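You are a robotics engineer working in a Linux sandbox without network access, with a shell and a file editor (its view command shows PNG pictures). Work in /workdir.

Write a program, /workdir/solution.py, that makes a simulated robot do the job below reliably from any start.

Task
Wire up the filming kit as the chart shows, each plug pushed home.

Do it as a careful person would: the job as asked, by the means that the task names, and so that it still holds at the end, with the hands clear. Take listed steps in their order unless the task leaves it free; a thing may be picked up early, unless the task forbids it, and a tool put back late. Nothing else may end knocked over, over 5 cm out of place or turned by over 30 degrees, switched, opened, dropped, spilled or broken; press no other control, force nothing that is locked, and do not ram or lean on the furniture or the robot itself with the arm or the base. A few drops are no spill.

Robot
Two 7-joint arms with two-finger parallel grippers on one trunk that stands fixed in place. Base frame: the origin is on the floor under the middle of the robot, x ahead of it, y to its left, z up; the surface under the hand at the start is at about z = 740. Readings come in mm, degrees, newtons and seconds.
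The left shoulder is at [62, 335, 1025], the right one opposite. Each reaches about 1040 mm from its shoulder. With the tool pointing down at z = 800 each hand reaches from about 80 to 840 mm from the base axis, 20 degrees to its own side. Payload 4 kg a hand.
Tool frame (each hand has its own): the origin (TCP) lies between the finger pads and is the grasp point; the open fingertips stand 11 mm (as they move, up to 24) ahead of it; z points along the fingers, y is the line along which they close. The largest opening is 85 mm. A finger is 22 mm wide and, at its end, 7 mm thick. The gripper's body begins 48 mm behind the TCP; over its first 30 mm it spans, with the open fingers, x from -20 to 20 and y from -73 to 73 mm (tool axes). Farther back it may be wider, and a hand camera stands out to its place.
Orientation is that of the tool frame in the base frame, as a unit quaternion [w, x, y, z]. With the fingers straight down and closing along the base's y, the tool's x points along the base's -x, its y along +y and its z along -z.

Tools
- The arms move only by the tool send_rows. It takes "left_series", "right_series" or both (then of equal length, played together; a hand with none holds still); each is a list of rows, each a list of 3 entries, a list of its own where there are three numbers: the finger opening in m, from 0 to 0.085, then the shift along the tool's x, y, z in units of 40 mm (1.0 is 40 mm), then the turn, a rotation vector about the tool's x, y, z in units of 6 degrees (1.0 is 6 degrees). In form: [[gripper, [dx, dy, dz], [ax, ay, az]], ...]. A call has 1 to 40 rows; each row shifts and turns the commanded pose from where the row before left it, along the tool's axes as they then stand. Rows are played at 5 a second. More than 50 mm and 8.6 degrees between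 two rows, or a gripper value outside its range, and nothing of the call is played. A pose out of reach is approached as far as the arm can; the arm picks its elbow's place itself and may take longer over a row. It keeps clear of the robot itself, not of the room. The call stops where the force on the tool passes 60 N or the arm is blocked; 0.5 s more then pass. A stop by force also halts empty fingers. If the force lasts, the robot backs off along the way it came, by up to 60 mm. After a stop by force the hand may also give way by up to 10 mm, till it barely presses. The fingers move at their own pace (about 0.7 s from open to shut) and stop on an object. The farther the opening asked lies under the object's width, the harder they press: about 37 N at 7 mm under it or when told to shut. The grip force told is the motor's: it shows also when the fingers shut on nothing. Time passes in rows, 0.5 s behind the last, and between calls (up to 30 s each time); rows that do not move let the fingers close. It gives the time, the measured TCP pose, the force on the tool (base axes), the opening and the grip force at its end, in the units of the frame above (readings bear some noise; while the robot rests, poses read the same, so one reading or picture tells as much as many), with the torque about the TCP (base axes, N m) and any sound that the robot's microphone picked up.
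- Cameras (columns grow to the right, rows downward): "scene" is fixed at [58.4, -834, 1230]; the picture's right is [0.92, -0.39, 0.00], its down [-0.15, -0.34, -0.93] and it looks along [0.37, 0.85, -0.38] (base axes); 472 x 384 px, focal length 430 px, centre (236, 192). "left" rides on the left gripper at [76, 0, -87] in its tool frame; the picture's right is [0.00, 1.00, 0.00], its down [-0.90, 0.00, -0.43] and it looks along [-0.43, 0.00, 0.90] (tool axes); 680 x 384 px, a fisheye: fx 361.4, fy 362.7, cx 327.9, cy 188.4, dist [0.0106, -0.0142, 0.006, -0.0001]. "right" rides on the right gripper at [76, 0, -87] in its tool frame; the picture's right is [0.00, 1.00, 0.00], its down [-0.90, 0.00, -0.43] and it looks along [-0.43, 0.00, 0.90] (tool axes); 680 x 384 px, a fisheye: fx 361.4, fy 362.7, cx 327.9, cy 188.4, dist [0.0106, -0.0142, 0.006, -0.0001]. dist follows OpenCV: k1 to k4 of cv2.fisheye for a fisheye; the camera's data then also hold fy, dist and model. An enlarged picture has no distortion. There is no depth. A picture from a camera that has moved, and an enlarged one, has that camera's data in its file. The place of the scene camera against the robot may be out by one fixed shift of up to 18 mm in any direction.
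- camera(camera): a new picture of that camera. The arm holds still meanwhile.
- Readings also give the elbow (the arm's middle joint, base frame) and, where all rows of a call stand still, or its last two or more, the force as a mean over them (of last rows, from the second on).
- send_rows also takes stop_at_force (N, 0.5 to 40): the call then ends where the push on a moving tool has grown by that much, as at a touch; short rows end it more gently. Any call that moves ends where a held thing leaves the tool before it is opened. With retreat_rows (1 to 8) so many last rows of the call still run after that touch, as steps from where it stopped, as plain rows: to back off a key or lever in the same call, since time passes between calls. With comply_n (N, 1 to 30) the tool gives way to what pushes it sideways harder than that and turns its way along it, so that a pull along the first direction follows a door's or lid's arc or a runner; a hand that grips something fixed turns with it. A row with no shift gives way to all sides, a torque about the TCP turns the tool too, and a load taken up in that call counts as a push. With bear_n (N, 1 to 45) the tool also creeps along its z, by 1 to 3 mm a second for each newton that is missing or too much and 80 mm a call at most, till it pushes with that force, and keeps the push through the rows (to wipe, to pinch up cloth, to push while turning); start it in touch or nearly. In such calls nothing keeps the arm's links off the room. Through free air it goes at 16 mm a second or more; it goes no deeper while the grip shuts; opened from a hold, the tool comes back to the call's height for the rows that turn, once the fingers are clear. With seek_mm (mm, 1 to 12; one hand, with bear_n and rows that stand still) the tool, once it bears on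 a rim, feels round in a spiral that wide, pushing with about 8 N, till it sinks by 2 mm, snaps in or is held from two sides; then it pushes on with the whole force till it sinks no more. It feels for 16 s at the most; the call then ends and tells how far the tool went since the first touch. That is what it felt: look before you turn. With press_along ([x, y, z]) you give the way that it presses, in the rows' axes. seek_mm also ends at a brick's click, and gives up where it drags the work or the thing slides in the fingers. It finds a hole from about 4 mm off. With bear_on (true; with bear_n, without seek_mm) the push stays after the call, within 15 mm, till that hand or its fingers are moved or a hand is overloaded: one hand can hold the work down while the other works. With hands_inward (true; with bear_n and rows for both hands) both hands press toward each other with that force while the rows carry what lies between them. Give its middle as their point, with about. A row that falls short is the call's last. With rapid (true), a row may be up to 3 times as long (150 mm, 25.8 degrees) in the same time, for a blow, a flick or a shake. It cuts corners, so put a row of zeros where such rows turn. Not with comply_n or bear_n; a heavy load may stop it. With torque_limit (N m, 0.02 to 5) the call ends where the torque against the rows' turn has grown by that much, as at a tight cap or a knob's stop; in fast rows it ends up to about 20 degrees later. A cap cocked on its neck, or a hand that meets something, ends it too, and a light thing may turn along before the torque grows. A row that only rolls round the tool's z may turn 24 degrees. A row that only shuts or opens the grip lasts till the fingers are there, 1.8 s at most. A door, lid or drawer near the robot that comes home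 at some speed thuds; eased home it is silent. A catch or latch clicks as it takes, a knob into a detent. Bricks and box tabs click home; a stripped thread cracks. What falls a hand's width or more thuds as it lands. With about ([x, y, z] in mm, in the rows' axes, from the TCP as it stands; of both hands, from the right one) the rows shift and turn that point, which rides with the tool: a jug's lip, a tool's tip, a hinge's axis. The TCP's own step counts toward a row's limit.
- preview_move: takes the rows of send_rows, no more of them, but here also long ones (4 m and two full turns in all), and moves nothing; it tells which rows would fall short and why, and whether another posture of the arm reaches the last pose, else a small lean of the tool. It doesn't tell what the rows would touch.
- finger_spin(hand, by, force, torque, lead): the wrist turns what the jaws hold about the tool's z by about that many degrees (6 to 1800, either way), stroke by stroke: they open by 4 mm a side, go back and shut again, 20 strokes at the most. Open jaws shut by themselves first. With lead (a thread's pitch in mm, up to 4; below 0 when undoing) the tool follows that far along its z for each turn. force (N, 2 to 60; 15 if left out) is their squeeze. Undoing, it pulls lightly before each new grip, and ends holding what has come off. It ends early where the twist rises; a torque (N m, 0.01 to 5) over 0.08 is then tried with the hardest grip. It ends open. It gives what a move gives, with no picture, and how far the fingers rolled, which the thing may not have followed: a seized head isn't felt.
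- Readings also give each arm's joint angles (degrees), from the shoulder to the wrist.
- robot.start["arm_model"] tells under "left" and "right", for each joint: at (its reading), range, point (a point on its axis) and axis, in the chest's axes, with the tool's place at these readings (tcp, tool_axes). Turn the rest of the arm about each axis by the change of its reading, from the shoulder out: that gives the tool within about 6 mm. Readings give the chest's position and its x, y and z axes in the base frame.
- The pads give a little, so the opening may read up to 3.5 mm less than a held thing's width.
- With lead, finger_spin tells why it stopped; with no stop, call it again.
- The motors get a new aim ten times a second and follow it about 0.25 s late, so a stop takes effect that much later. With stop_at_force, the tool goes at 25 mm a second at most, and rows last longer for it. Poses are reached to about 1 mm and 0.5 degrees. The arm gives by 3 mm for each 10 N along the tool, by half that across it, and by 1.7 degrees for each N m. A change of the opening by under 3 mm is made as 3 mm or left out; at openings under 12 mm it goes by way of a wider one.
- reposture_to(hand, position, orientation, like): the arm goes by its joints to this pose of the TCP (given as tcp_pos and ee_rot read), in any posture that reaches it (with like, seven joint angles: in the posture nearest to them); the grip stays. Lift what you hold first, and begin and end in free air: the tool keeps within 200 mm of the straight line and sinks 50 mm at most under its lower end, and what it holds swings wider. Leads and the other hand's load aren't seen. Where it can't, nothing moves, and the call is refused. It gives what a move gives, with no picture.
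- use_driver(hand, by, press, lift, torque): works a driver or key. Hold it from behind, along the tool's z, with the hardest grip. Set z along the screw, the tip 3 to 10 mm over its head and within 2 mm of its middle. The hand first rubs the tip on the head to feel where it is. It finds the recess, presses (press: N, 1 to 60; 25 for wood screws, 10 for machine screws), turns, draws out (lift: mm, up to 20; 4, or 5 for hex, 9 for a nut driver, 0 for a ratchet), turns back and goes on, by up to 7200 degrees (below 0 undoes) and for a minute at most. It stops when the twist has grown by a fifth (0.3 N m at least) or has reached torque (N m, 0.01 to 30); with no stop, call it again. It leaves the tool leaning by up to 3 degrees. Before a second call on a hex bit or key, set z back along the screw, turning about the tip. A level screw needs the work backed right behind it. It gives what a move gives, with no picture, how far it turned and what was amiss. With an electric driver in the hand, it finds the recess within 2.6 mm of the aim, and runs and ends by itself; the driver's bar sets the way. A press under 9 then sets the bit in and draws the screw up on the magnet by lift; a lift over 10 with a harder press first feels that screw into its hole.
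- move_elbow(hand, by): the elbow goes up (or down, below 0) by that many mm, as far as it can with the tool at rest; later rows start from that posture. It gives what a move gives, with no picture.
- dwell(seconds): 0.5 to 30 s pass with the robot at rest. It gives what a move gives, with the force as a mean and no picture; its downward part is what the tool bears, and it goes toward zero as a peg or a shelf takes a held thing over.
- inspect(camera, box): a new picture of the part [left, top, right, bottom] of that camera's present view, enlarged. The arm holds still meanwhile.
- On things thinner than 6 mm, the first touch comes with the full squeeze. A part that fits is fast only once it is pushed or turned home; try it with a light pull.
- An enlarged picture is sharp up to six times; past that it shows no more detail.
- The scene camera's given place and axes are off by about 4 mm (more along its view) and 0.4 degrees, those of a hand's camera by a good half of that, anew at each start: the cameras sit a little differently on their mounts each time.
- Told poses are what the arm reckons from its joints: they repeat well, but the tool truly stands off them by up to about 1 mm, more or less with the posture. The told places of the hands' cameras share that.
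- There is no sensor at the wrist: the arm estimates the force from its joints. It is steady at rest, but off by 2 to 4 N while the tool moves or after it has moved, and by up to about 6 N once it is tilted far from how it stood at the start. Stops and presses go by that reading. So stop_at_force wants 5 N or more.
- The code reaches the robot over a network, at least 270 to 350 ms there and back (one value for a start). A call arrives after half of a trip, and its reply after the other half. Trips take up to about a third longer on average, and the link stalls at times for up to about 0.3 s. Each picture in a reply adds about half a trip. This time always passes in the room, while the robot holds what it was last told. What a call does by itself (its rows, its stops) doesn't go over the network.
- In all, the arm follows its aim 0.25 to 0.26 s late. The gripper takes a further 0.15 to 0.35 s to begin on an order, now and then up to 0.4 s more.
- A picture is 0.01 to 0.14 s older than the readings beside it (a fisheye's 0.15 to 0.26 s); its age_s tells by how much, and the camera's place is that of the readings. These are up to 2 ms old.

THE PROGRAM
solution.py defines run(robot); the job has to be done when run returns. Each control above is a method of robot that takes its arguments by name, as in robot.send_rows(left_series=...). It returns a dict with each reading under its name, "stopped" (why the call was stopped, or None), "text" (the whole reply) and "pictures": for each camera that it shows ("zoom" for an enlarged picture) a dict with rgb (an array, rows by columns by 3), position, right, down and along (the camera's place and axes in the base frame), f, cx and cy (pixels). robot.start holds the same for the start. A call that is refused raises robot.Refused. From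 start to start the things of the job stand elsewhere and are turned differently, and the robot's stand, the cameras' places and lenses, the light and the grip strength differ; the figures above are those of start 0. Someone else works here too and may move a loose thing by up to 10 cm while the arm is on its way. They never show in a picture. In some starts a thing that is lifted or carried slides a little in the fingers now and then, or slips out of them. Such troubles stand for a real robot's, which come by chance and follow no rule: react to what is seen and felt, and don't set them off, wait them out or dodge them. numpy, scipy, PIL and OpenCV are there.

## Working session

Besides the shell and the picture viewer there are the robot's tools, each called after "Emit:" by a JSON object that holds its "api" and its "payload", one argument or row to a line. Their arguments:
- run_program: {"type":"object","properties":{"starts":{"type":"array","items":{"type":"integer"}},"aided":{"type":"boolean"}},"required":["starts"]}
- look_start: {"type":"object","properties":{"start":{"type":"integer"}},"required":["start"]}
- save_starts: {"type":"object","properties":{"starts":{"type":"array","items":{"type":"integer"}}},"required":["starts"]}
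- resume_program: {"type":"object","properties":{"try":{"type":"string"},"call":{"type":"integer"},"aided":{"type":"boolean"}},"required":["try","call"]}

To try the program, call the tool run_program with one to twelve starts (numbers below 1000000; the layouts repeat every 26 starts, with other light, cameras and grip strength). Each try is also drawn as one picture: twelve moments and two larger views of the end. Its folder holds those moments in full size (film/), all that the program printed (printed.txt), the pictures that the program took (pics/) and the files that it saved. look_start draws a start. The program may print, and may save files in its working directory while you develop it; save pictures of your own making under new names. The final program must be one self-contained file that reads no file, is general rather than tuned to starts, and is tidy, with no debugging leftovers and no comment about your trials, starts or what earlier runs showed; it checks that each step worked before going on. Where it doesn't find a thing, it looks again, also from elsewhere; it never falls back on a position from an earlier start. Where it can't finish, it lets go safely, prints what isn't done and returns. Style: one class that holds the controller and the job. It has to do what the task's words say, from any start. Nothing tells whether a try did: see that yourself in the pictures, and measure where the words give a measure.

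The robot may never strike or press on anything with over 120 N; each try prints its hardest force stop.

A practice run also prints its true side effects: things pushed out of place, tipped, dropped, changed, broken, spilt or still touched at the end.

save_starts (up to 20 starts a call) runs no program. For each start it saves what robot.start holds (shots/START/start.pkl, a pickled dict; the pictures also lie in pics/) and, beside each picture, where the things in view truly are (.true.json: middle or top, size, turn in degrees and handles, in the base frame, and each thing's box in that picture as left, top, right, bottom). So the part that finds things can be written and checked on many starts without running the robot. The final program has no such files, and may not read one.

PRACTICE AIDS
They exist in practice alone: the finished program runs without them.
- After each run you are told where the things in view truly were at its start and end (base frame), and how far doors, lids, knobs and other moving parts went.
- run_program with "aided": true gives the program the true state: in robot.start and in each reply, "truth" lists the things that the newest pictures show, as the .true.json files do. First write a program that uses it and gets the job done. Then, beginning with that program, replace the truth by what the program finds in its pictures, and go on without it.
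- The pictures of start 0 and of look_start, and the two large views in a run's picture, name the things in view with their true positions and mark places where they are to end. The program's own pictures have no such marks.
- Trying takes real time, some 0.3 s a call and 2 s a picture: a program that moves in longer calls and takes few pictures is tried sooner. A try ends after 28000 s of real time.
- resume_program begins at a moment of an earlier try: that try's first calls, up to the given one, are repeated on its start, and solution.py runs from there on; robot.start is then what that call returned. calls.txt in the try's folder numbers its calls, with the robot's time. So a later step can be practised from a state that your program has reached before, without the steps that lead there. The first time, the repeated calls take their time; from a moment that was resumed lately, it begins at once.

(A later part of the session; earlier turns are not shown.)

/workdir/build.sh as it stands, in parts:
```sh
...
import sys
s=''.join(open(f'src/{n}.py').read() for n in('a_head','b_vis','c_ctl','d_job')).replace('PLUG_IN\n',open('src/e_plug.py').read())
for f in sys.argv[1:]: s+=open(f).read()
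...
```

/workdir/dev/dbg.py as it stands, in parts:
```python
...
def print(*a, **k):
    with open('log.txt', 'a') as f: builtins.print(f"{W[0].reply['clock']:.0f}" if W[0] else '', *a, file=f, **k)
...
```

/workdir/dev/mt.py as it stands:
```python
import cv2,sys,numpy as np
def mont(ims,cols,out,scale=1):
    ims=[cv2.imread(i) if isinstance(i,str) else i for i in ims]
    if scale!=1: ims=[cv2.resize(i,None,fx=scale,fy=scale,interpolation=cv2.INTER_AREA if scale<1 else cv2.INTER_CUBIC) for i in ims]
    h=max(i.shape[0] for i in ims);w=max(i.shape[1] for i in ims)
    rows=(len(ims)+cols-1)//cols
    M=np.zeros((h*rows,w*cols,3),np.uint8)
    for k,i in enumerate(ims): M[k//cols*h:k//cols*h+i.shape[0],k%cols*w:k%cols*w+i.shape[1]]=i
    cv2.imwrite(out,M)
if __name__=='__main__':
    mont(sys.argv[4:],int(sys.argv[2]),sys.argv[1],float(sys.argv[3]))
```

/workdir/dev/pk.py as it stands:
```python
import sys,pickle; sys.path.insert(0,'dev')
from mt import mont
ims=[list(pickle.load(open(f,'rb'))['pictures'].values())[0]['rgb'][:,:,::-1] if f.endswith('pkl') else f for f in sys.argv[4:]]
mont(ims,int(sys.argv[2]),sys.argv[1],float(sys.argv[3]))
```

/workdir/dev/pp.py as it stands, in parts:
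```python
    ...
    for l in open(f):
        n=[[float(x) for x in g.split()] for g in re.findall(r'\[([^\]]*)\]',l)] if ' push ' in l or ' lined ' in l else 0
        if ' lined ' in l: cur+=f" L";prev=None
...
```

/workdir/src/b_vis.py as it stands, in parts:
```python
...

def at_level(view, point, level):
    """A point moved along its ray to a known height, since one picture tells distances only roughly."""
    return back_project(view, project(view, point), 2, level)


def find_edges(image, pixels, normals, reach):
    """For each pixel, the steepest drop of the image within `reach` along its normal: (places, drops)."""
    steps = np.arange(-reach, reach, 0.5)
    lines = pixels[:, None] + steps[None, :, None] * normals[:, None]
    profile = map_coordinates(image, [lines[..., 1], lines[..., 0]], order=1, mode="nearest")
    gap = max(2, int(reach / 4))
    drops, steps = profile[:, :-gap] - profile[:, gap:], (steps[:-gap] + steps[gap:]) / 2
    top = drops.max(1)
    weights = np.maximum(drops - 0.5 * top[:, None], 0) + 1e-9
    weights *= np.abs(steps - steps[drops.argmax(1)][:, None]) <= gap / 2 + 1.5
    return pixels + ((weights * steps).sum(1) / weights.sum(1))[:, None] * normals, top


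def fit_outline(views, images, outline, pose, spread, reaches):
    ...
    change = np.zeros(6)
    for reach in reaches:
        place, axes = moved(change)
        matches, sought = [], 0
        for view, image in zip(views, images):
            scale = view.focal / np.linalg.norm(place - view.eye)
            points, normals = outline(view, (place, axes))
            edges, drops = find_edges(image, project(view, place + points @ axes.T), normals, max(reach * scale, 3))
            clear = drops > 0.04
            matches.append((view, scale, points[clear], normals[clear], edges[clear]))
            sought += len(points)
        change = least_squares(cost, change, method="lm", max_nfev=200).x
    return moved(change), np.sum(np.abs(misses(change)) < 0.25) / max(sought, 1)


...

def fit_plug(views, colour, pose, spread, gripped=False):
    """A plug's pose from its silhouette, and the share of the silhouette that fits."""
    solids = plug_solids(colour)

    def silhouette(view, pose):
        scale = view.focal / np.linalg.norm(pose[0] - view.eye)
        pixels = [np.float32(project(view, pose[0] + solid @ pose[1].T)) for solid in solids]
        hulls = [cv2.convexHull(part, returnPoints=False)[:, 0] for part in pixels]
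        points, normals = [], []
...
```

```bash
cd /workdir; ls runs/013_start16/film; tail -22 runs/013_start16/calls.txt | tr '\n' ';'; python3 dev/pk.py v/a.png 2 0.75 $(ls runs/013_start16/film/* | tail -6 | head -4) runs/013_start16/z013.png runs/013_start16/z015.png
```

```text
00_0s.png
01_28s.png
02_38s.png
03_48s.png
04_61s.png
05_83s.png
06_95s.png
07_108s.png
08_125s.png
09_133s.png
10_156s.png
11_169s.png
43 107.6 s send_rows;44 112.7 s send_rows;45 113.2 s inspect;46 116.3 s send_rows;47 116.7 s inspect;48 120.7 s send_rows;49 125.4 s send_rows;50 125.8 s inspect;51 127.7 s send_rows;52 130.2 s send_rows;53 133.1 s send_rows;54 133.5 s inspect;55 136.2 s send_rows;56 147.8 s send_rows;57 150.6 s send_rows;58 152.8 s send_rows;59 154.3 s send_rows;60 156.3 s send_rows;61 163.1 s send_rows;62 165.5 s send_rows;63 167.5 s reposture_to;64 169.1 s send_rows;[ WARN:0@0.033] global loadsave.cpp:275 findDecoder imread_('runs/013_start16/z015.png'): can't open/read file: check file path/integrity
Traceback (most recent call last):
  File "/workdir/dev/pk.py", line 4, in <module>
    mont(ims,int(sys.argv[2]),sys.argv[1],float(sys.argv[3]))
    ~~~~^^^^^^^^^^^^^^^^^^^^^^^^^^^^^^^^^^^^^^^^^^^^^^^^^^^^^
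  File "/workdir/dev/mt.py", line 4, in mont
    if scale!=1: ims=[cv2.resize(i,None,fx=scale,fy=scale,interpolation=cv2.INTER_AREA if scale<1 else cv2.INTER_CUBIC) for i in ims]
                      ~~~~~~~~~~^^^^^^^^^^^^^^^^^^^^^^^^^^^^^^^^^^^^^^^^^^^^^^^^^^^^^^^^^^^^^^^^^^^^^^^^^^^^^^^^^^^^^^^
cv2.error: OpenCV(4.12.0) /io/opencv/modules/imgproc/src/resize.cpp:4208: error: (-215:Assertion failed) !ssize.empty() in function 'resize'
```

View /workdir/v/a.png

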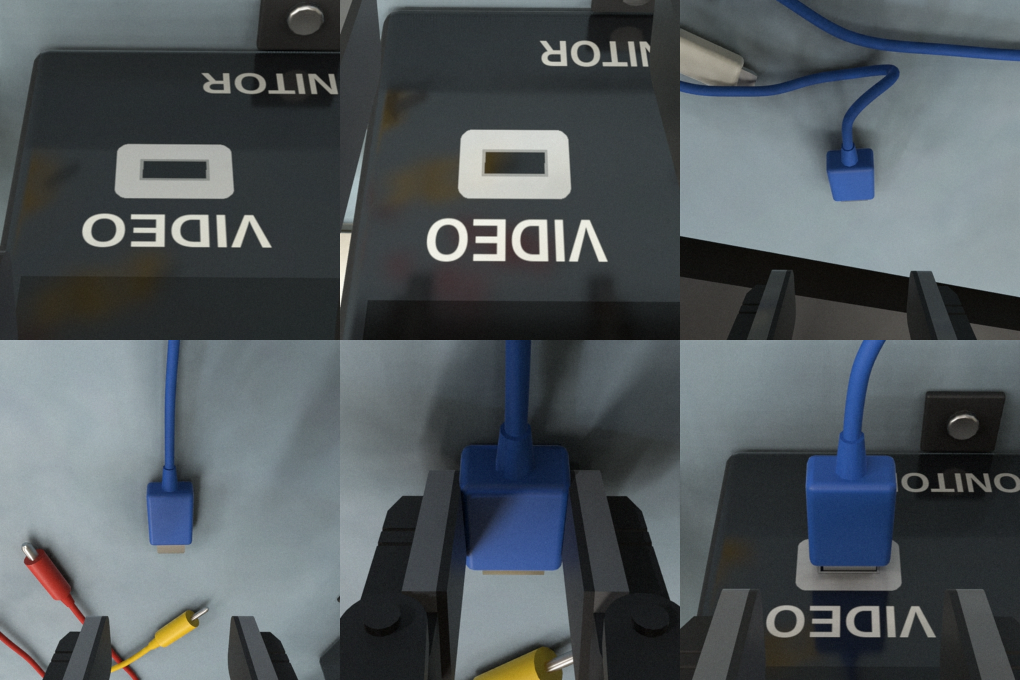

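```bash
cd /workdir; python3 dev/pk.py v/a.png 2 0.8 runs/013_start16/film/{07,09,10,11}*.png; python3 -c "
import cv2;print(cv2.imread('v/a.png').shape)"
```

```text
(640, 1024, 3)
```

View /workdir/v/a.png

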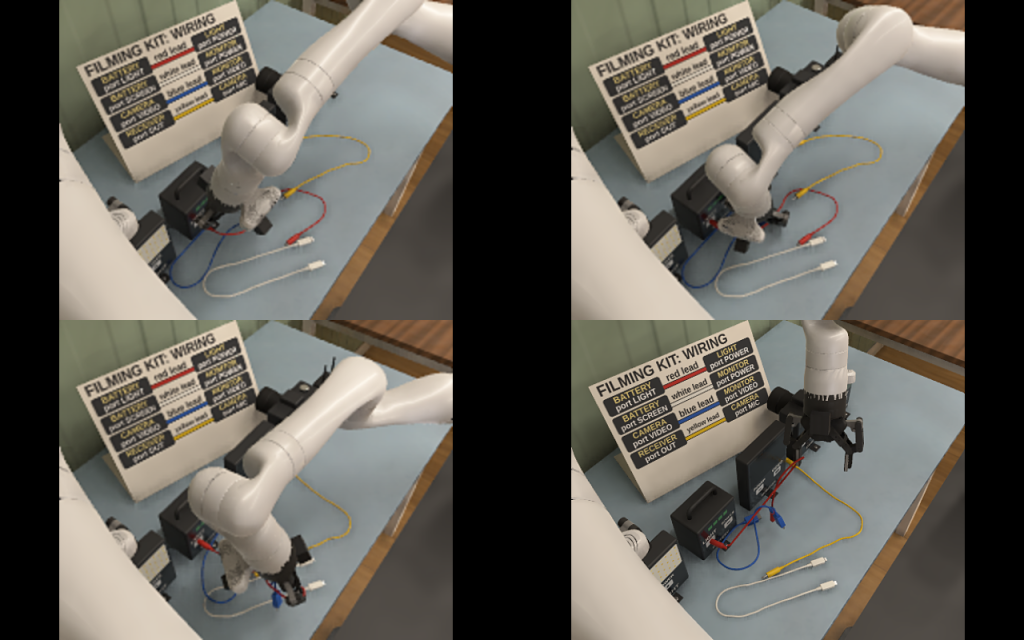

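```bash
cd /workdir; for s in 0 8; do grep -B5 -A1 "slid too far" runs/013_start$s/log.txt | cut -c1-200; done; grep -B3 -m1 " lined" runs/013_start14/log.txt | cut -c1-200; grep -B3 " lined" runs/013_start8/log.txt | grep -v push | tail -5 | cut -c1-200
```

```text
225   down yaw -112 open 28 cost 0 sq True [ 0.4  0.  -0.2]  [  36.   80.  -77.   71. -115.  -97.  144.] 75
225   stereo z23 [274.7  98.6 745. ] [-111.8    1.9    1.5] sh 0.66 T[275.3  95.4 744. ] -112 90
227   inhand z24 w 13.9 [-3.5 -0.4 26.2] d [ 1. -0. -0.] [0.1 0.  0. ] sh 0.75 [274.3  97.7 744.5] T[275.3  95.4 745. ] -112 90
244   inhand z25 w 13.9 [-2.8 -0.3 25.9] d [-0.7  0.1  0. ] [ 0.2 -0.4  0. ] sh 0.39 [450.4 -58.2 789.9] T[451.7 -60.  791. ] 1 90
244   inhand z26 w 13.9 [-7.3 -0.2 27.6] d [ 4.   0.2 -0. ] [ 0.  11.9 -0. ] sh 0.42 [455.2 -58.1 789.9] T[451.7 -60.  791. ] 1 90
244 Setback: the plug has slid too far in the fingers.
244   let_go [438.9 -58.1 813.3] 13.9
176   down yaw -87 open 28 cost 0 sq True [ 0.2 -0.1 -0.9]  [ -4.  60. -66. 139. -75. -38. -54.] 54
176   stereo z20 [274.7  45.  745.8] [-87.    4.3   0.3] sh 0.80 T[274.1  41.3 744. ] -87 90
178   inhand z21 w 14.0 [-4.3 -0.1 25.7] d [ 2.8  0.4 -0. ] [ 0.2 -0.2 -0.1] sh 0.74 [275.3  42.2 744.5] T[275.1  41.3 745. ] -87 90
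192   inhand z22 w 14.0 [-5.9 -1.5 26.2] d [ 1.6 -1.4 -0. ] [-0.7  0.1 -0. ] sh 0.33 [453.9 -64.7 790.3] T[453.8 -62.  791. ] 0 90
192   inhand z23 w 14.0 [-6.2 -1.5 26.3] d [ 2.  -1.4 -0. ] [-0.6  0.2 -0.2] sh 0.42 [454.2 -64.7 790.3] T[453.8 -62.  791. ] 0 90
192 Setback: the plug has slid too far in the fingers.
192   let_go [439.4 -63.2 812.9] 14.0
60   stereo z7 [417.5 -34.9 751.9] [79.4 -1.4 -0. ] sh 0.94 T[415.6 -33.  746. ] 79 90
62   inhand z8 w 11.9 [-1.5 -1.8 17.2] d [ 0.4 -1.  -0. ] [-0.2  0.2  0. ] sh 0.82 [418.6 -34.7 751.9] T[416.6 -33.  746. ] 79 90
78   inhand z9 w 11.9 [-0.9 -1.7 17. ] d [-0.7  0.  -0. ] [ 0. -1. -0.] sh 0.84 [ 451.3 -301.2  789.7] T[ 453. -300.  784.] 0 89
84    lined [-22.1  -0.2  -0.4] [0.  0.8 1.1]
340   inhand z41 w 21.6 [-10.3  -0.7  27.1] d [ 8.8 -0.8 -0. ] [ 2.1 -5.1  0.4] sh 0.48 [312.4  -3.7 746. ] T[314.1  -6.5 746. ] -78 90
356   inhand z42 w 21.2 [-14.   -1.5  28.5] d [ 3.9 -0.9 -0.3] [-0.1  3.9  0.2] sh 0.95 [ 452.7 -242.7  790.1] T[ 453.5 -240.   790. ] 2 90
362    lined [-12.1  -0.    0.7] [ 0.  -0.2  0.3]
--
382    lined [-12.3  -0.6   0.3] [0.  0.  0.2]
```

```bash
cd /workdir; python3 dev/pk.py v/a.png 3 0.5 runs/013_start0/z0{24,25}.png runs/013_start8/z0{21,22,41}.png runs/013_start14/z007.png; grep -B4 -m1 " stereo z7" runs/013_start14/log.txt | cut -c1-200; grep -B3 "inhand z41" runs/013_start8/log.txt | cut -c1-200
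```

```text
47   port z5 [ 506.4 -301.2  790. ] [5.3 1.4 0. ]
52   swivel 55 55
52   close z6 [417.2 -36.2 753.6] [79.4 -0.7  0. ] sh 0.99 T[415.6 -33.  746. ] 79 90
60   down yaw 79 open 26 cost 0 sq True [-0.8 -0.1  0.4]  [ -10.   59.  -61.  118. -101.  -33.  -20.] 49
60   stereo z7 [417.5 -34.9 751.9] [79.4 -1.4 -0. ] sh 0.94 T[415.6 -33.  746. ] 79 90
330   close z39 [311.7   5.1 747.5] [-51.3   1.6   0.1] sh 0.95 T[312.3   1.6 746. ] -51 90
337   down yaw -81 open 50 cost 9 sq True [-0.1 -0.   0.1]  [ -2.  64. -70. 130. -82. -44. -50.] 58
337   stereo z40 [311.8   5.1 747.8] [-50.4  -1.4   1. ] sh 0.68 T[312.3   1.6 746. ] -51 90
340   inhand z41 w 21.6 [-10.3  -0.7  27.1] d [ 8.8 -0.8 -0. ] [ 2.1 -5.1  0.4] sh 0.48 [312.4  -3.7 746. ] T[314.1  -6.5 746. ] -78 90
```

View /workdir/v/a.png

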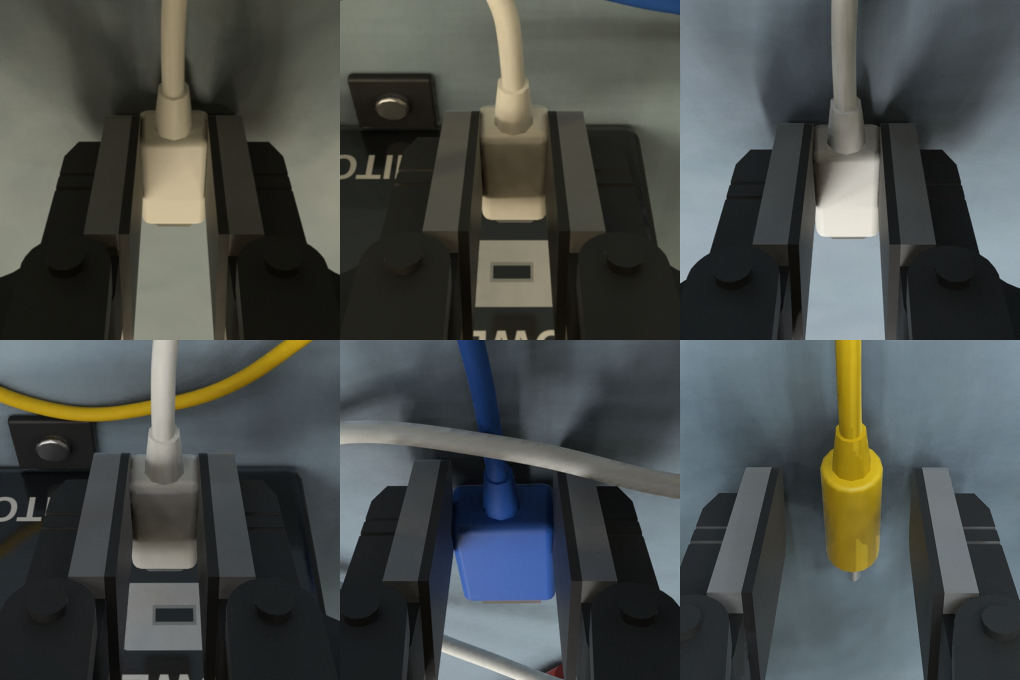

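```bash
cd /workdir; cat > dev/t9.py <<'E'
import sys,re,glob,pickle,importlib.util
import numpy as np, cv2
from types import SimpleNamespace
src=''.join(open(f'src/{n}.py').read() for n in('a_head','b_vis'))
def load(either):
    g={}; s=src
    if either: s=s.replace("    top = drops.max(1)\n","    drops = np.maximum(drops, -%f*drops)\n    top = drops.max(1)\n"%either[0]).replace("clear = drops > 0.04","clear = drops > %f"%either[1])
    exec(s,g); return g
G=[load(e) for e in (None,(0.0,0.02),(0.5,0.02),(1.0,0.02))]
np.set_printoptions(precision=1,suppress=True)
for f in sorted(glob.glob('runs/01[23]_*/log.txt')):
    for l in open(f):
        m=re.search(r'inhand z(\d+) w (1[34]\.\d)',l)
        if not m: continue
        d=f[:-7]+f'z{int(m[1]):03d}'; P=pickle.load(open(d+'.pkl','rb'))
        v=SimpleNamespace(rgb=cv2.imread(d+'.png')[:,:,::-1],eye=P['eye'],focal=P['focal'],axes=P['axes'],centre=P['centre'])
        g=G[0]; est=np.array([float(x) for x in re.findall(r'\[([^\]]*)\]',l)[3].split()])
        T=min([t for t in P['truth'] if t['name']=='white plug'],key=lambda t:np.linalg.norm(t['centre']-est))
        R=g['turn'](g['UP'],g['heading'](P['tool'][1])); c=np.array(T['centre'])+R[:,0]*1.75
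        out=f"{f[5:16]} z{m[1]} tilt {90-T['tilt']}"
        for g in G:
            p,sh=g['fit_plug']([v],'white',(c,R),(3,3,3,1,3,2),gripped=True)
            q=(g['at_level'](v,p[0],c[2])-c)@R
            out+=f" | {q[0]:4.1f} {q[1]:4.1f} {g['turn_between'](R,p[1])[1]:4.1f} {sh:.2f}"
        print(out)
E
python3 dev/t9.py
```

```text
012_start0/ z41 tilt 0 |  1.4 -0.3  2.3 0.77 |  1.2 -0.3  1.8 0.88 |  1.2 -0.3  1.8 0.88 |  1.2 -0.3  1.8 0.88
012_start0/ z42 tilt -3 |  0.2 -0.8 -0.0 0.67 |  0.2 -0.6  0.0 0.85 |  0.2 -0.8 -0.2 0.83 |  0.1 -0.7 -0.2 0.85
012_start10 z13 tilt 0 |  1.6  0.7  1.3 0.91 |  1.6  0.7  1.3 0.91 |  1.6  0.7  1.3 0.91 |  1.6  0.7  1.3 0.91
012_start10 z14 tilt -4 |  2.3  1.5 -1.6 0.74 |  2.5  1.6 -1.0 0.78 |  2.5  1.6 -1.0 0.78 |  2.5  1.6 -1.1 0.80
012_start10 z21 tilt 0 |  0.6  0.6  1.4 0.85 |  0.6  0.6  1.4 0.85 |  0.6  0.6  1.4 0.85 |  0.7  0.6  1.4 0.83
012_start10 z22 tilt -1 |  2.4  1.9  0.7 0.67 |  2.4  1.9  0.7 0.83 |  2.4  1.9  0.7 0.83 |  2.4  1.9  0.6 0.85
012_start10 z29 tilt 0 |  0.9  1.7  1.4 0.74 |  0.9  1.7  1.2 0.79 |  0.9  1.7  1.2 0.79 |  0.9  1.7  1.3 0.79
012_start10 z30 tilt -5 |  2.9  2.2 -3.0 0.76 |  2.8  2.5 -3.3 0.90 |  2.8  2.2 -3.2 0.88 |  2.8  2.2 -3.1 0.86
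012_start10 z47 tilt 0 |  0.8  1.4  1.3 0.94 |  0.8  1.4  1.3 0.94 |  0.8  1.4  1.3 0.94 |  0.8  1.4  1.4 0.93
012_start10 z48 tilt -3 |  2.1  1.4 -0.7 0.79 |  2.1  1.4 -0.8 0.83 |  2.1  1.4 -0.8 0.81 |  2.1  1.4 -0.8 0.81
012_start13 z23 tilt 0 | -3.8 -0.0 -0.4 0.79 | -3.9 -0.0 -0.9 0.90 | -3.9 -0.0 -0.9 0.90 | -3.9 -0.0 -0.9 0.90
012_start13 z24 tilt -1 | -3.0  1.2 -1.1 0.49 | -3.0  1.2 -1.8 0.72 | -3.0  1.2 -1.8 0.72 | -2.9  1.2 -1.4 0.64
012_start13 z25 tilt -1 | -3.5  1.1 -1.3 0.47 | -3.5  1.1 -1.7 0.63 | -3.5  1.1 -1.7 0.62 | -3.5  1.1 -1.8 0.63
012_start13 z30 tilt -1 | -2.7  1.4 -0.9 0.80 | -2.7  1.4 -1.0 0.93 | -2.7  1.4 -1.0 0.93 | -2.7  1.4 -1.2 0.94
012_start13 z31 tilt -4 | -2.9  1.1 -3.4 0.51 | -2.9  1.1 -3.7 0.83 | -2.9  1.1 -3.7 0.88 | -2.9  1.1 -3.8 0.88
012_start13 z32 tilt -4 | -2.6  1.1 -3.3 0.65 | -2.6  1.1 -4.0 0.96 | -2.6  1.1 -4.0 0.96 | -2.6  1.1 -4.1 0.93
012_start13 z41 tilt 0 | -3.8  0.1 -0.6 0.78 | -3.8  0.1 -0.5 1.00 | -3.8  0.1 -0.5 1.00 | -3.8  0.1 -0.5 0.98
012_start13 z42 tilt -1 | -3.6  1.0 -1.4 0.77 | -3.6  1.0 -1.1 1.00 | -3.6  1.0 -1.1 1.00 | -3.6  1.0 -1.1 1.00
012_start3/ z43 tilt 0 |  0.7  1.8  1.3 0.94 |  0.7  1.8  1.4 0.96 |  0.7  1.8  1.4 0.96 |  0.7  1.8  1.4 0.96
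012_start3/ z44 tilt 0 |  3.8  1.4  2.2 0.80 |  3.8  1.4  2.1 0.93 |  3.7  1.4  2.0 0.94 |  3.7  1.4  2.0 0.94
012_start3/ z53 tilt 1 |  1.6  1.8  2.6 0.89 |  1.6  1.8  2.6 0.89 |  1.6  1.8  2.6 0.89 |  1.6  1.8  2.6 0.89
012_start3/ z54 tilt -1 |  3.1  1.8  0.8 0.70 |  3.2  1.9  1.2 0.87 |  3.2  1.9  1.2 0.87 |  3.0  1.8  0.5 0.89
012_start5/ z19 tilt 0 |  3.7 -1.2  1.1 0.94 |  3.7 -1.2  1.1 0.94 |  3.7 -1.2  1.1 0.94 |  3.7 -1.2  1.1 0.94
012_start5/ z20 tilt -2 |  4.7 -1.9 -0.0 0.83 |  4.6 -1.9 -0.3 0.93 |  4.6 -1.9 -0.3 0.93 |  4.6 -1.9 -0.3 0.93
012_start5/ z34 tilt 0 |  3.0  0.2  1.0 0.92 |  3.0  0.2  0.9 0.92 |  3.0  0.2  0.9 0.92 |  3.0  0.2  0.9 0.92
012_start5/ z35 tilt 0 |  4.4  1.1  1.2 0.80 |  4.4  1.1  0.9 0.87 |  4.4  1.1  0.9 0.87 |  4.4  1.1  0.9 0.87
012_start8/ z13 tilt 0 | -2.2  0.1 -0.7 0.66 | -2.2  0.1 -0.1 0.96 | -2.2  0.1 -0.1 0.96 | -2.3  0.1 -0.7 0.87
012_start8/ z14 tilt -1 | -0.5 -2.5 -1.5 0.65 | -0.5 -2.5 -1.1 1.00 | -0.6 -2.5 -1.1 1.00 | -0.6 -2.5 -1.2 0.98
012_start8/ z15 tilt -1 |  0.1 -2.5 -1.8 0.61 |  0.1 -2.6 -1.0 1.00 |  0.1 -2.6 -1.0 1.00 |  0.0 -2.5 -1.4 0.98
012_start8/ z24 tilt 2 | -0.3 -0.9  0.7 0.71 | -0.3 -1.0  0.8 0.98 | -0.3 -1.0  0.8 0.98 | -0.3 -1.0  0.8 0.98
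012_start8/ z25 tilt -1 | -1.0 -2.7 -2.6 0.70 | -0.9 -2.7 -2.2 0.98 | -0.9 -2.7 -2.2 0.98 | -0.9 -2.7 -2.3 0.98
012_start8/ z26 tilt -1 | -1.3 -2.7 -2.7 0.70 | -1.3 -2.8 -2.3 0.98 | -1.3 -2.8 -2.3 0.98 | -1.3 -2.7 -2.4 0.98
012_start8/ z38 tilt 0 | -2.0 -0.2 -0.7 0.73 | -2.0 -0.3 -0.5 0.98 | -2.0 -0.3 -0.5 0.98 | -2.0 -0.3 -0.6 0.98
012_start8/ z39 tilt 0 |  0.1 -2.0 -0.8 0.59 |  0.2 -2.0 -0.8 0.96 |  0.2 -2.0 -0.8 0.96 |  0.2 -2.0 -0.8 0.96
012_start8/ z40 tilt 0 |  0.1 -1.9 -0.6 0.67 |  0.2 -1.9 -0.7 0.96 |  0.2 -1.9 -0.7 0.96 |  0.2 -1.9 -0.6 0.96
013_start0/ z16 tilt 0 |  2.4 -0.3  2.2 0.72 |  2.3 -0.4  2.1 0.89 |  2.3 -0.4  2.1 0.89 |  2.3 -0.3  2.1 0.87
013_start0/ z17 tilt 0 | -0.7 -1.1  1.9 0.79 | -0.7 -1.2  1.8 0.81 | -0.7 -1.1  1.8 0.81 | -0.7 -1.1  1.8 0.81
013_start0/ z24 tilt 0 | -2.5 -1.8 -0.5 0.70 | -2.5 -1.8 -0.9 0.96 | -2.5 -1.8 -0.9 0.96 | -2.5 -1.7 -1.1 0.94
013_start0/ z25 tilt 0 | -2.3  1.8  1.2 0.38 | -2.9  1.8 -1.0 0.87 | -2.9  1.8 -1.0 0.87 | -2.9  1.8 -0.9 0.89
013_start0/ z26 tilt 0 | -2.0  1.8  1.3 0.38 | -2.6  1.8 -1.0 0.91 | -2.6  1.8 -1.0 0.91 | -2.6  1.8 -1.0 0.91
013_start10 z12 tilt 0 |  0.2  1.1  1.4 0.96 |  0.2  1.1  1.4 0.96 |  0.2  1.1  1.4 0.96 |  0.2  1.1  1.4 0.96
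013_start10 z13 tilt 0 |  1.4  2.0  2.2 0.77 |  1.4  2.1  2.1 0.88 |  1.4  2.1  2.1 0.88 |  1.4  2.1  2.1 0.88
013_start10 z20 tilt 0 |  1.0  1.0  1.3 0.94 |  1.0  1.0  1.3 0.94 |  1.0  1.0  1.3 0.94 |  1.0  1.0  1.3 0.94
013_start10 z21 tilt 0 |  1.4  2.1  2.0 0.73 |  1.5  2.1  2.3 0.81 |  1.5  2.1  2.3 0.81 |  1.4  2.1  2.1 0.83
013_start13 z20 tilt 0 | -3.8  0.0 -0.4 0.87 | -3.8 -0.0 -0.4 0.98 | -3.8 -0.0 -0.4 0.98 | -3.8 -0.0 -0.6 0.98
013_start13 z21 tilt 0 | -2.9  0.9  0.4 0.52 | -3.2  0.9 -0.3 0.72 | -3.2  0.9 -0.3 0.72 | -3.2  0.9 -0.3 0.74
013_start13 z22 tilt 0 | -2.6  0.9  0.2 0.40 | -2.7  0.9 -0.3 0.70 | -2.7  0.9 -0.4 0.73 | -2.7  0.9 -0.4 0.72
013_start13 z29 tilt 0 | -2.7  0.6  1.8 0.89 | -2.7  0.6  1.7 0.87 | -2.7  0.6  1.7 0.87 | -2.7  0.5  1.9 0.87
013_start13 z30 tilt 0 | -3.2  0.5  0.4 0.70 | -3.2  0.6  1.7 0.83 | -3.1  0.7  1.8 0.83 | -3.9 -0.3 -1.3 0.47
013_start14 z16 tilt 0 | -0.0  2.0 -0.1 0.81 | -0.0  2.0 -0.1 0.87 | -0.0  2.0 -0.1 0.87 | -0.1  2.0 -0.1 0.87
013_start14 z17 tilt 0 |  1.8  2.8  0.0 0.76 |  1.8  2.8 -0.3 0.85 |  1.8  2.8 -0.3 0.85 |  1.8  2.8 -0.3 0.85
013_start14 z24 tilt 0 |  0.2  2.0 -0.3 0.87 |  0.2  2.0 -0.3 0.87 |  0.2  2.0 -0.3 0.87 |  0.2  2.0 -0.3 0.87
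013_start14 z25 tilt 0 |  0.9  2.4 -0.1 0.70 |  0.9  2.4 -0.3 0.80 |  0.9  2.4 -0.3 0.80 |  0.9  2.4 -0.5 0.78
013_start8/ z12 tilt 0 | -2.1  0.1 -0.5 0.63 | -2.1  0.0  0.7 0.93 | -2.1  0.0  0.7 0.93 | -2.1  0.0  0.8 0.94
013_start8/ z13 tilt 0 | -0.2 -3.1 -0.5 0.54 | -0.2 -3.2  0.9 0.85 | -0.2 -3.2  0.9 0.85 | -0.2 -3.2  0.9 0.85
013_start8/ z14 tilt 0 | -0.9 -3.1 -0.5 0.49 | -0.9 -3.2  0.8 0.93 | -0.9 -3.2  0.8 0.93 | -0.9 -3.2  0.8 0.93
013_start8/ z21 tilt 0 | -1.7  0.3 -0.4 0.72 | -1.7  0.3  0.2 0.96 | -1.7  0.3  0.2 0.96 | -1.6  0.2  0.3 0.92
013_start8/ z22 tilt 0 | -0.6 -2.7  0.3 0.35 | -1.0 -2.8  0.3 0.94 | -1.0 -2.8  0.3 0.94 | -1.0 -2.8  0.3 0.94
013_start8/ z23 tilt 0 | -0.1 -2.7  0.9 0.41 | -0.5 -2.8  0.3 0.92 | -0.5 -2.8  0.3 0.94 | -0.5 -2.8  0.3 0.94
013_start8/ z29 tilt 0 | -2.7  1.2 -0.4 0.66 | -2.8  1.2 -0.9 0.94 | -2.8  1.2 -0.9 0.94 | -2.8  1.2 -1.0 0.98
013_start8/ z30 tilt 0 | -2.2  1.2 -0.7 0.60 | -2.3  1.2 -1.2 0.92 | -2.3  1.2 -1.2 0.92 | -2.3  1.2 -1.2 0.96
```

Emit:
{"api": "run_program", "payload": {
  "starts": [0,8,11,14,16,17],
  "aided": true
}}

```text
start 0: the program ran to its end; ended at 1289 s after 497 calls; force stops 0; side effects: fd blue lead is still touched; picture: runs/014_start0/film.png
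truly, at the start (base frame, mm): red lead middle [367.0, -380.0, 744.0]; red plug middle [259.0, -297.0, 746.0], turned 43.0 degrees; red plug middle [295.0, -263.0, 746.0], turned 37.0 degrees; white lead middle [388.0, 201.0, 744.0]; white plug middle [289.0, 108.0, 744.0], turned 150.0 degrees; white plug middle [341.0, 71.0, 745.0], turned 148.0 degrees; blue lead middle [392.0, 130.0, 744.0]; blue plug middle [383.0, -9.0, 746.0], turned -170.0 degrees; blue plug middle [443.0, 2.0, 746.0], turned -173.0 degrees; yellow lead middle [417.0, -354.0, 744.0]; yellow plug middle [402.0, -214.0, 746.0], turned -5.0 degrees; yellow plug middle [461.0, -221.0, 746.0], turned -7.0 degrees; wiring chart middle [769.0, -164.0, 873.0], turned -94.0 degrees
truly, at the end (base frame, mm): red lead middle [371.0, 167.0, 767.0]; red plug middle [485.0, 115.0, 790.0], turned -91.0 degrees; red plug middle [484.0, 244.0, 790.0], turned -89.0 degrees; white lead middle [364.0, 0.0, 766.0]; white plug middle [483.0, 55.0, 790.0], turned -90.0 degrees; white plug middle [483.0, -60.0, 791.0], turned -90.0 degrees; blue lead middle [233.0, -107.0, 745.0]; blue plug middle [363.0, -91.0, 746.0], turned -67.0 degrees; blue plug middle [361.0, -121.0, 746.0], turned -104.0 degrees; yellow lead middle [362.0, -389.0, 773.0]; yellow plug middle [487.0, -290.0, 790.0], turned -90.0 degrees; yellow plug middle [487.0, -450.0, 790.0], turned -90.0 degrees
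1289 Not done: no plug is home in CAMERA VIDEO.

start 8: the program ran to its end; ended at 1120 s after 467 calls; force stops 0; side effects: none; picture: runs/014_start8/film.png
truly, at the start (base frame, mm): red lead middle [303.0, -229.0, 743.0]; red plug middle [337.0, -95.0, 746.0], turned -27.0 degrees; red plug middle [391.0, -122.0, 746.0], turned -27.0 degrees; white lead middle [303.0, 178.0, 743.0]; white plug middle [275.0, 44.0, 744.0], turned -179.0 degrees; white plug middle [335.0, 44.0, 744.0], turned -179.0 degrees; blue lead middle [440.0, 151.0, 743.0]; blue plug middle [407.0, 17.0, 746.0], turned 179.0 degrees; blue plug middle [467.0, 15.0, 746.0], turned 179.0 degrees; yellow lead middle [440.0, -396.0, 743.0]; yellow plug middle [378.0, -283.0, 746.0], turned 33.0 degrees; yellow plug middle [428.0, -251.0, 746.0], turned 33.0 degrees; wiring chart middle [772.0, -58.0, 873.0], turned -90.0 degrees
truly, at the end (base frame, mm): red lead middle [367.0, 137.0, 766.0]; red plug middle [485.0, 245.0, 790.0], turned -89.0 degrees; red plug middle [485.0, 115.0, 790.0], turned -90.0 degrees; white lead middle [382.0, 60.0, 770.0]; white plug middle [483.0, -60.0, 790.0], turned -90.0 degrees; white plug middle [483.0, 55.0, 790.0], turned -90.0 degrees; blue lead middle [354.0, -186.0, 764.0]; blue plug middle [484.0, -240.0, 790.0], turned -90.0 degrees; blue plug middle [484.0, -130.0, 790.0], turned -90.0 degrees; yellow lead middle [414.0, -347.0, 761.0]; yellow plug middle [487.0, -290.0, 791.0], turned 91.0 degrees; yellow plug middle [487.0, -450.0, 790.0], turned -90.0 degrees
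1120 All eight plugs are home.

start 11: the program ran to its end; ended at 1241 s after 497 calls; force stops 0; side effects: none; picture: runs/014_start11/film.png
truly, at the start (base frame, mm): red lead middle [337.0, -201.0, 743.0]; red plug middle [331.0, -63.0, 746.0], turned -10.0 degrees; red plug middle [391.0, -73.0, 746.0], turned -10.0 degrees; white lead middle [405.0, 156.0, 743.0]; white plug middle [346.0, 32.0, 744.0], turned 167.0 degrees; white plug middle [405.0, 19.0, 744.0], turned 167.0 degrees; blue lead middle [542.0, 221.0, 743.0]; blue plug middle [466.0, 106.0, 746.0], turned 159.0 degrees; blue plug middle [522.0, 85.0, 746.0], turned 159.0 degrees; yellow lead middle [525.0, -199.0, 743.0]; yellow plug middle [531.0, -59.0, 746.0], turned -15.0 degrees; yellow plug middle [589.0, -74.0, 746.0], turned -15.0 degrees
truly, at the end (base frame, mm): red lead middle [472.0, 254.0, 767.0]; red plug middle [585.0, 215.0, 790.0], turned -90.0 degrees; red plug middle [584.0, 345.0, 790.0], turned -89.0 degrees; white lead middle [443.0, 125.0, 754.0]; white plug middle [583.0, 155.0, 789.0], turned -89.0 degrees; white plug middle [474.0, -17.0, 746.0], turned -163.0 degrees; blue lead middle [483.0, -29.0, 762.0]; blue plug middle [584.0, -139.0, 790.0], turned -94.0 degrees; blue plug middle [583.0, -30.0, 789.0], turned -91.0 degrees; yellow lead middle [459.0, -284.0, 765.0]; yellow plug middle [587.0, -190.0, 790.0], turned -90.0 degrees; yellow plug middle [587.0, -350.0, 790.0], turned -90.0 degrees
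1241 Not done: no plug is home in MONITOR POWER.

start 14: the program ran to its end; ended at 1371 s after 546 calls; force stops 0; side effects: none; picture: runs/014_start14/film.png
truly, at the start (base frame, mm): red lead middle [250.0, -219.0, 743.0]; red plug middle [264.0, -81.0, 746.0], turned -18.0 degrees; red plug middle [321.0, -100.0, 746.0], turned -18.0 degrees; white lead middle [302.0, 191.0, 743.0]; white plug middle [271.0, 58.0, 744.0], turned 180.0 degrees; white plug middle [331.0, 57.0, 744.0], turned 180.0 degrees; blue lead middle [435.0, 319.0, 743.0]; blue plug middle [406.0, 188.0, 746.0], turned 173.0 degrees; blue plug middle [465.0, 181.0, 746.0], turned 173.0 degrees; yellow lead middle [361.0, -160.0, 743.0]; yellow plug middle [357.0, -20.0, 746.0], turned -11.0 degrees; yellow plug middle [416.0, -31.0, 746.0], turned -11.0 degrees
truly, at the end (base frame, mm): red lead middle [353.0, 319.0, 769.0]; red plug middle [485.0, 265.0, 790.0], turned 90.0 degrees; red plug middle [480.0, 395.0, 788.0], turned -92.0 degrees; white lead middle [317.0, 142.0, 743.0]; white plug middle [270.0, 56.0, 744.0], turned -167.0 degrees; white plug middle [321.0, -13.0, 745.0], turned -165.0 degrees; blue lead middle [362.0, -156.0, 757.0]; blue plug middle [484.0, -91.0, 790.0], turned -90.0 degrees; blue plug middle [245.0, -172.0, 750.0], turned -75.0 degrees; yellow lead middle [356.0, -222.0, 765.0]; yellow plug middle [487.0, -140.0, 790.0], turned -90.0 degrees; yellow plug middle [487.0, -300.0, 790.0], turned -90.0 degrees
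1371 Not done: no plug is home in LIGHT POWER, MONITOR VIDEO, BATTERY SCREEN, MONITOR POWER.

start 16: the program ran to its end; ended at 1672 s after 746 calls; force stops 0; side effects: none; picture: runs/014_start16/film.png
truly, at the start (base frame, mm): red lead middle [384.0, -115.0, 743.0]; red plug middle [362.0, 21.0, 746.0], turned -3.0 degrees; red plug middle [422.0, 18.0, 746.0], turned -3.0 degrees; white lead middle [352.0, 227.0, 743.0]; white plug middle [251.0, 133.0, 744.0], turned 146.0 degrees; white plug middle [301.0, 99.0, 744.0], turned 146.0 degrees; blue lead middle [468.0, 241.0, 744.0]; blue plug middle [429.0, 125.0, 746.0], turned 153.0 degrees; blue plug middle [482.0, 97.0, 746.0], turned 153.0 degrees; yellow lead middle [403.0, -258.0, 744.0]; yellow plug middle [406.0, -118.0, 746.0], turned -14.0 degrees; yellow plug middle [465.0, -131.0, 746.0], turned -13.0 degrees
truly, at the end (base frame, mm): red lead middle [402.0, 217.0, 767.0]; red plug middle [485.0, 344.0, 790.0], turned -91.0 degrees; red plug middle [484.0, 214.0, 790.0], turned -88.0 degrees; white lead middle [406.0, 77.0, 763.0]; white plug middle [480.0, 155.0, 783.0], turned -90.0 degrees; white plug middle [483.0, 40.0, 790.0], turned 88.0 degrees; blue lead middle [361.0, -118.0, 764.0]; blue plug middle [484.0, -140.0, 790.0], turned -90.0 degrees; blue plug middle [484.0, -30.0, 790.0], turned -90.0 degrees; yellow lead middle [386.0, -279.0, 765.0]; yellow plug middle [487.0, -190.0, 790.0], turned -90.0 degrees; yellow plug middle [487.0, -350.0, 790.0], turned -90.0 degrees
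1672 Not done: no plug is home in BATTERY SCREEN.

start 17: the program ran to its end; ended at 1041 s after 445 calls; force stops 0; side effects: none; picture: runs/014_start17/film.png
truly, at the start (base frame, mm): red lead middle [343.0, -66.0, 743.0]; red plug middle [320.0, 71.0, 746.0], turned -3.0 degrees; red plug middle [380.0, 68.0, 746.0], turned -3.0 degrees; white lead middle [333.0, 276.0, 743.0]; white plug middle [307.0, 141.0, 744.0], turned -178.0 degrees; white plug middle [367.0, 143.0, 744.0], turned -178.0 degrees; blue lead middle [497.0, 332.0, 743.0]; blue plug middle [474.0, 201.0, 746.0], turned 175.0 degrees; blue plug middle [534.0, 195.0, 746.0], turned 175.0 degrees; yellow lead middle [483.0, -109.0, 743.0]; yellow plug middle [451.0, 27.0, 746.0], turned 1.0 degrees; yellow plug middle [511.0, 28.0, 746.0], turned 1.0 degrees
truly, at the end (base frame, mm): red lead middle [407.0, 374.0, 767.0]; red plug middle [535.0, 315.0, 790.0], turned 96.0 degrees; red plug middle [535.0, 445.0, 790.0], turned 90.0 degrees; white lead middle [404.0, 201.0, 765.0]; white plug middle [533.0, 140.0, 790.0], turned -90.0 degrees; white plug middle [533.0, 255.0, 790.0], turned -90.0 degrees; blue lead middle [404.0, 12.0, 765.0]; blue plug middle [534.0, -40.0, 791.0], turned -90.0 degrees; blue plug middle [534.0, 70.0, 790.0], turned -90.0 degrees; yellow lead middle [432.0, -149.0, 766.0]; yellow plug middle [537.0, -90.0, 790.0], turned -90.0 degrees; yellow plug middle [537.0, -250.0, 790.0], turned -91.0 degrees
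1041 All eight plugs are home.
```

```bash
cd /workdir; python3 dev/sum.py runs/014_start*/log.txt
```

```text
014_start0:  | 37 Yd mv | 82 Yd REPOST <the right arm did not get there.> | 101 Ytr mv | 150 Ytr L!10 | 226 Yd mv | 267 Ytr L!20 | 346 Btl mv | 386 Rtr L L!16 | 513 Rd mv | 562 Rd mv | 617 Rd mv SHORT <the carry ended early (stopped in row 10 (left hand): the fo> | 670 Rd mv | 722 Rtr L!15 | 807 Btr L!18 | 890 Bd mv SHORT <the carry ended early (stopped in row 2 (right hand): the fo> | 926 Bd <the fingers missed the cable.> | 964 Wtl mv | 1014 Wtl L!8 | 1075 Wtl L!8 | 1162 Bd mv SHORT <the carry ended early (stopped in row 2 (right hand): the fo> | 1202 Bd mv | 1244 Bd mv ## 1289 Not done: no plug is home in CAMERA VIDEO.
014_start11:  | 38 Ytr L!18 | 119 Yd mv | 161 Yd mv | 197 Ytr L!17 | 275 Btl mv | 319 Rtl L!11 | 414 Rd mv | 461 Rd mv | 513 Rd mv SHORT <the carry ended early (stopped in row 5 (left hand): the for> | 553 Rd mv | 602 Rtl <the plug is not where it was seen.> | 620 Rd mv | 673 Rtl mv | 712 Rtl L!13 | 786 Btl L!12 | 862 Btl mv | 903 Btr L!12 | 982 Wtl <the plug has slid too far in the fingers.> SHORT | 1038 Wtl L!14 | 1106 Wtr mv SHORT <the carry ended early (None).> SHORT | 1148 Wtl <the plug has slid too far in the fingers.> | 1201 Wtl mv SHORT <the carry ended early (stopped in row 4 (left hand): the for> SHORT ## 1241 Not done: no plug is home in MONITOR POWER.
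014_start14:  | 39 Ytr L!11 | 124 Ytr L!17 | 200 Bd mv | 240 Rtl L B gap=5.4 B gap=5.8 B gap=6.43 <the red plug does not go home in LIGHT POWER.> REPOST | 462 Bd mv | 506 Rtl mv | 547 Rtl mv | 592 Rtl L!11 | 666 Btl mv | 709 Btl mv | 756 Btl mv | 810 Btl mv | 853 Btl mv | 894 Wtl mv | 936 Btl mv | 978 Btl mv | 1036 Btr mv | 1089 Btl mv | 1144 Btr mv | 1199 Btr mv | 1254 Btr L!15 | 1327 Btr mv ## 1371 Not done: no plug is home in LIGHT POWER, MONITOR VIDEO, BATTERY SCREEN, MONITOR POWER.
014_start16:  | 38 Ytl mv | 92 Ytr L L L L B!19 | 251 Ytr mv | 300 Ytr L!19 | 378 Rtl L!10 | 456 Rtl mv | 509 Rtl L!12 | 612 Btl mv | 673 Btl SHORT <the carry ended early (stopped in row 3 (left hand): the for> | 719 Btl L!16 | 793 Btl L!12 | 865 Wtl <the plug is not where it was seen.> | 890 Wtl mv | 940 Wtl L B gap=None <no white plug shows in BATTERY SCREEN.> | 1040 Wtl mv | 1087 Wtl L!15 | 1153 Wd <the fingers missed the cable.> | 1183 Wd mv | 1239 Wtr mv REPOST | 1302 Wtr mv | 1354 Wtl L L B gap=9.46 B gap=8.46 B gap=8.99 <the white plug does not go home in BATTERY SCREEN.> gap=8.75 B gap=12.59 B gap=11.97 <the white plug does not go home in BATTERY SCREEN.> ## 1672 Not done: no plug is home in BATTERY SCREEN.
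014_start17:  | 40 Ytl <no room to set the plug down.> | 93 Ytr L!19 | 171 Ytr mv | 222 Ytr L!10 | 312 Btl mv | 354 Bd mv | 398 Rtl mv | 465 Rtl L!14 | 559 Rtl L!9 | 631 Bd mv | 675 Btl L!14 | 746 Btl L!15 | 831 Wtl L!10 | 904 Wtl L!19 ## 1041 All eight plugs are home.
014_start8:  | 34 Ytr mv | 99 Ytr L!10 | 208 Ytr mv | 268 Ytr mv | 320 Ytr L!13 | 405 Bd mv | 449 Rtl L!14 | 538 Rtl L!9 | 607 Bd mv | 652 Btr mv | 727 Btl L B!14 | 835 Btr L!10 | 905 Wtl L!12 | 968 Wtl L!13 ## 1120 All eight plugs are home.
```

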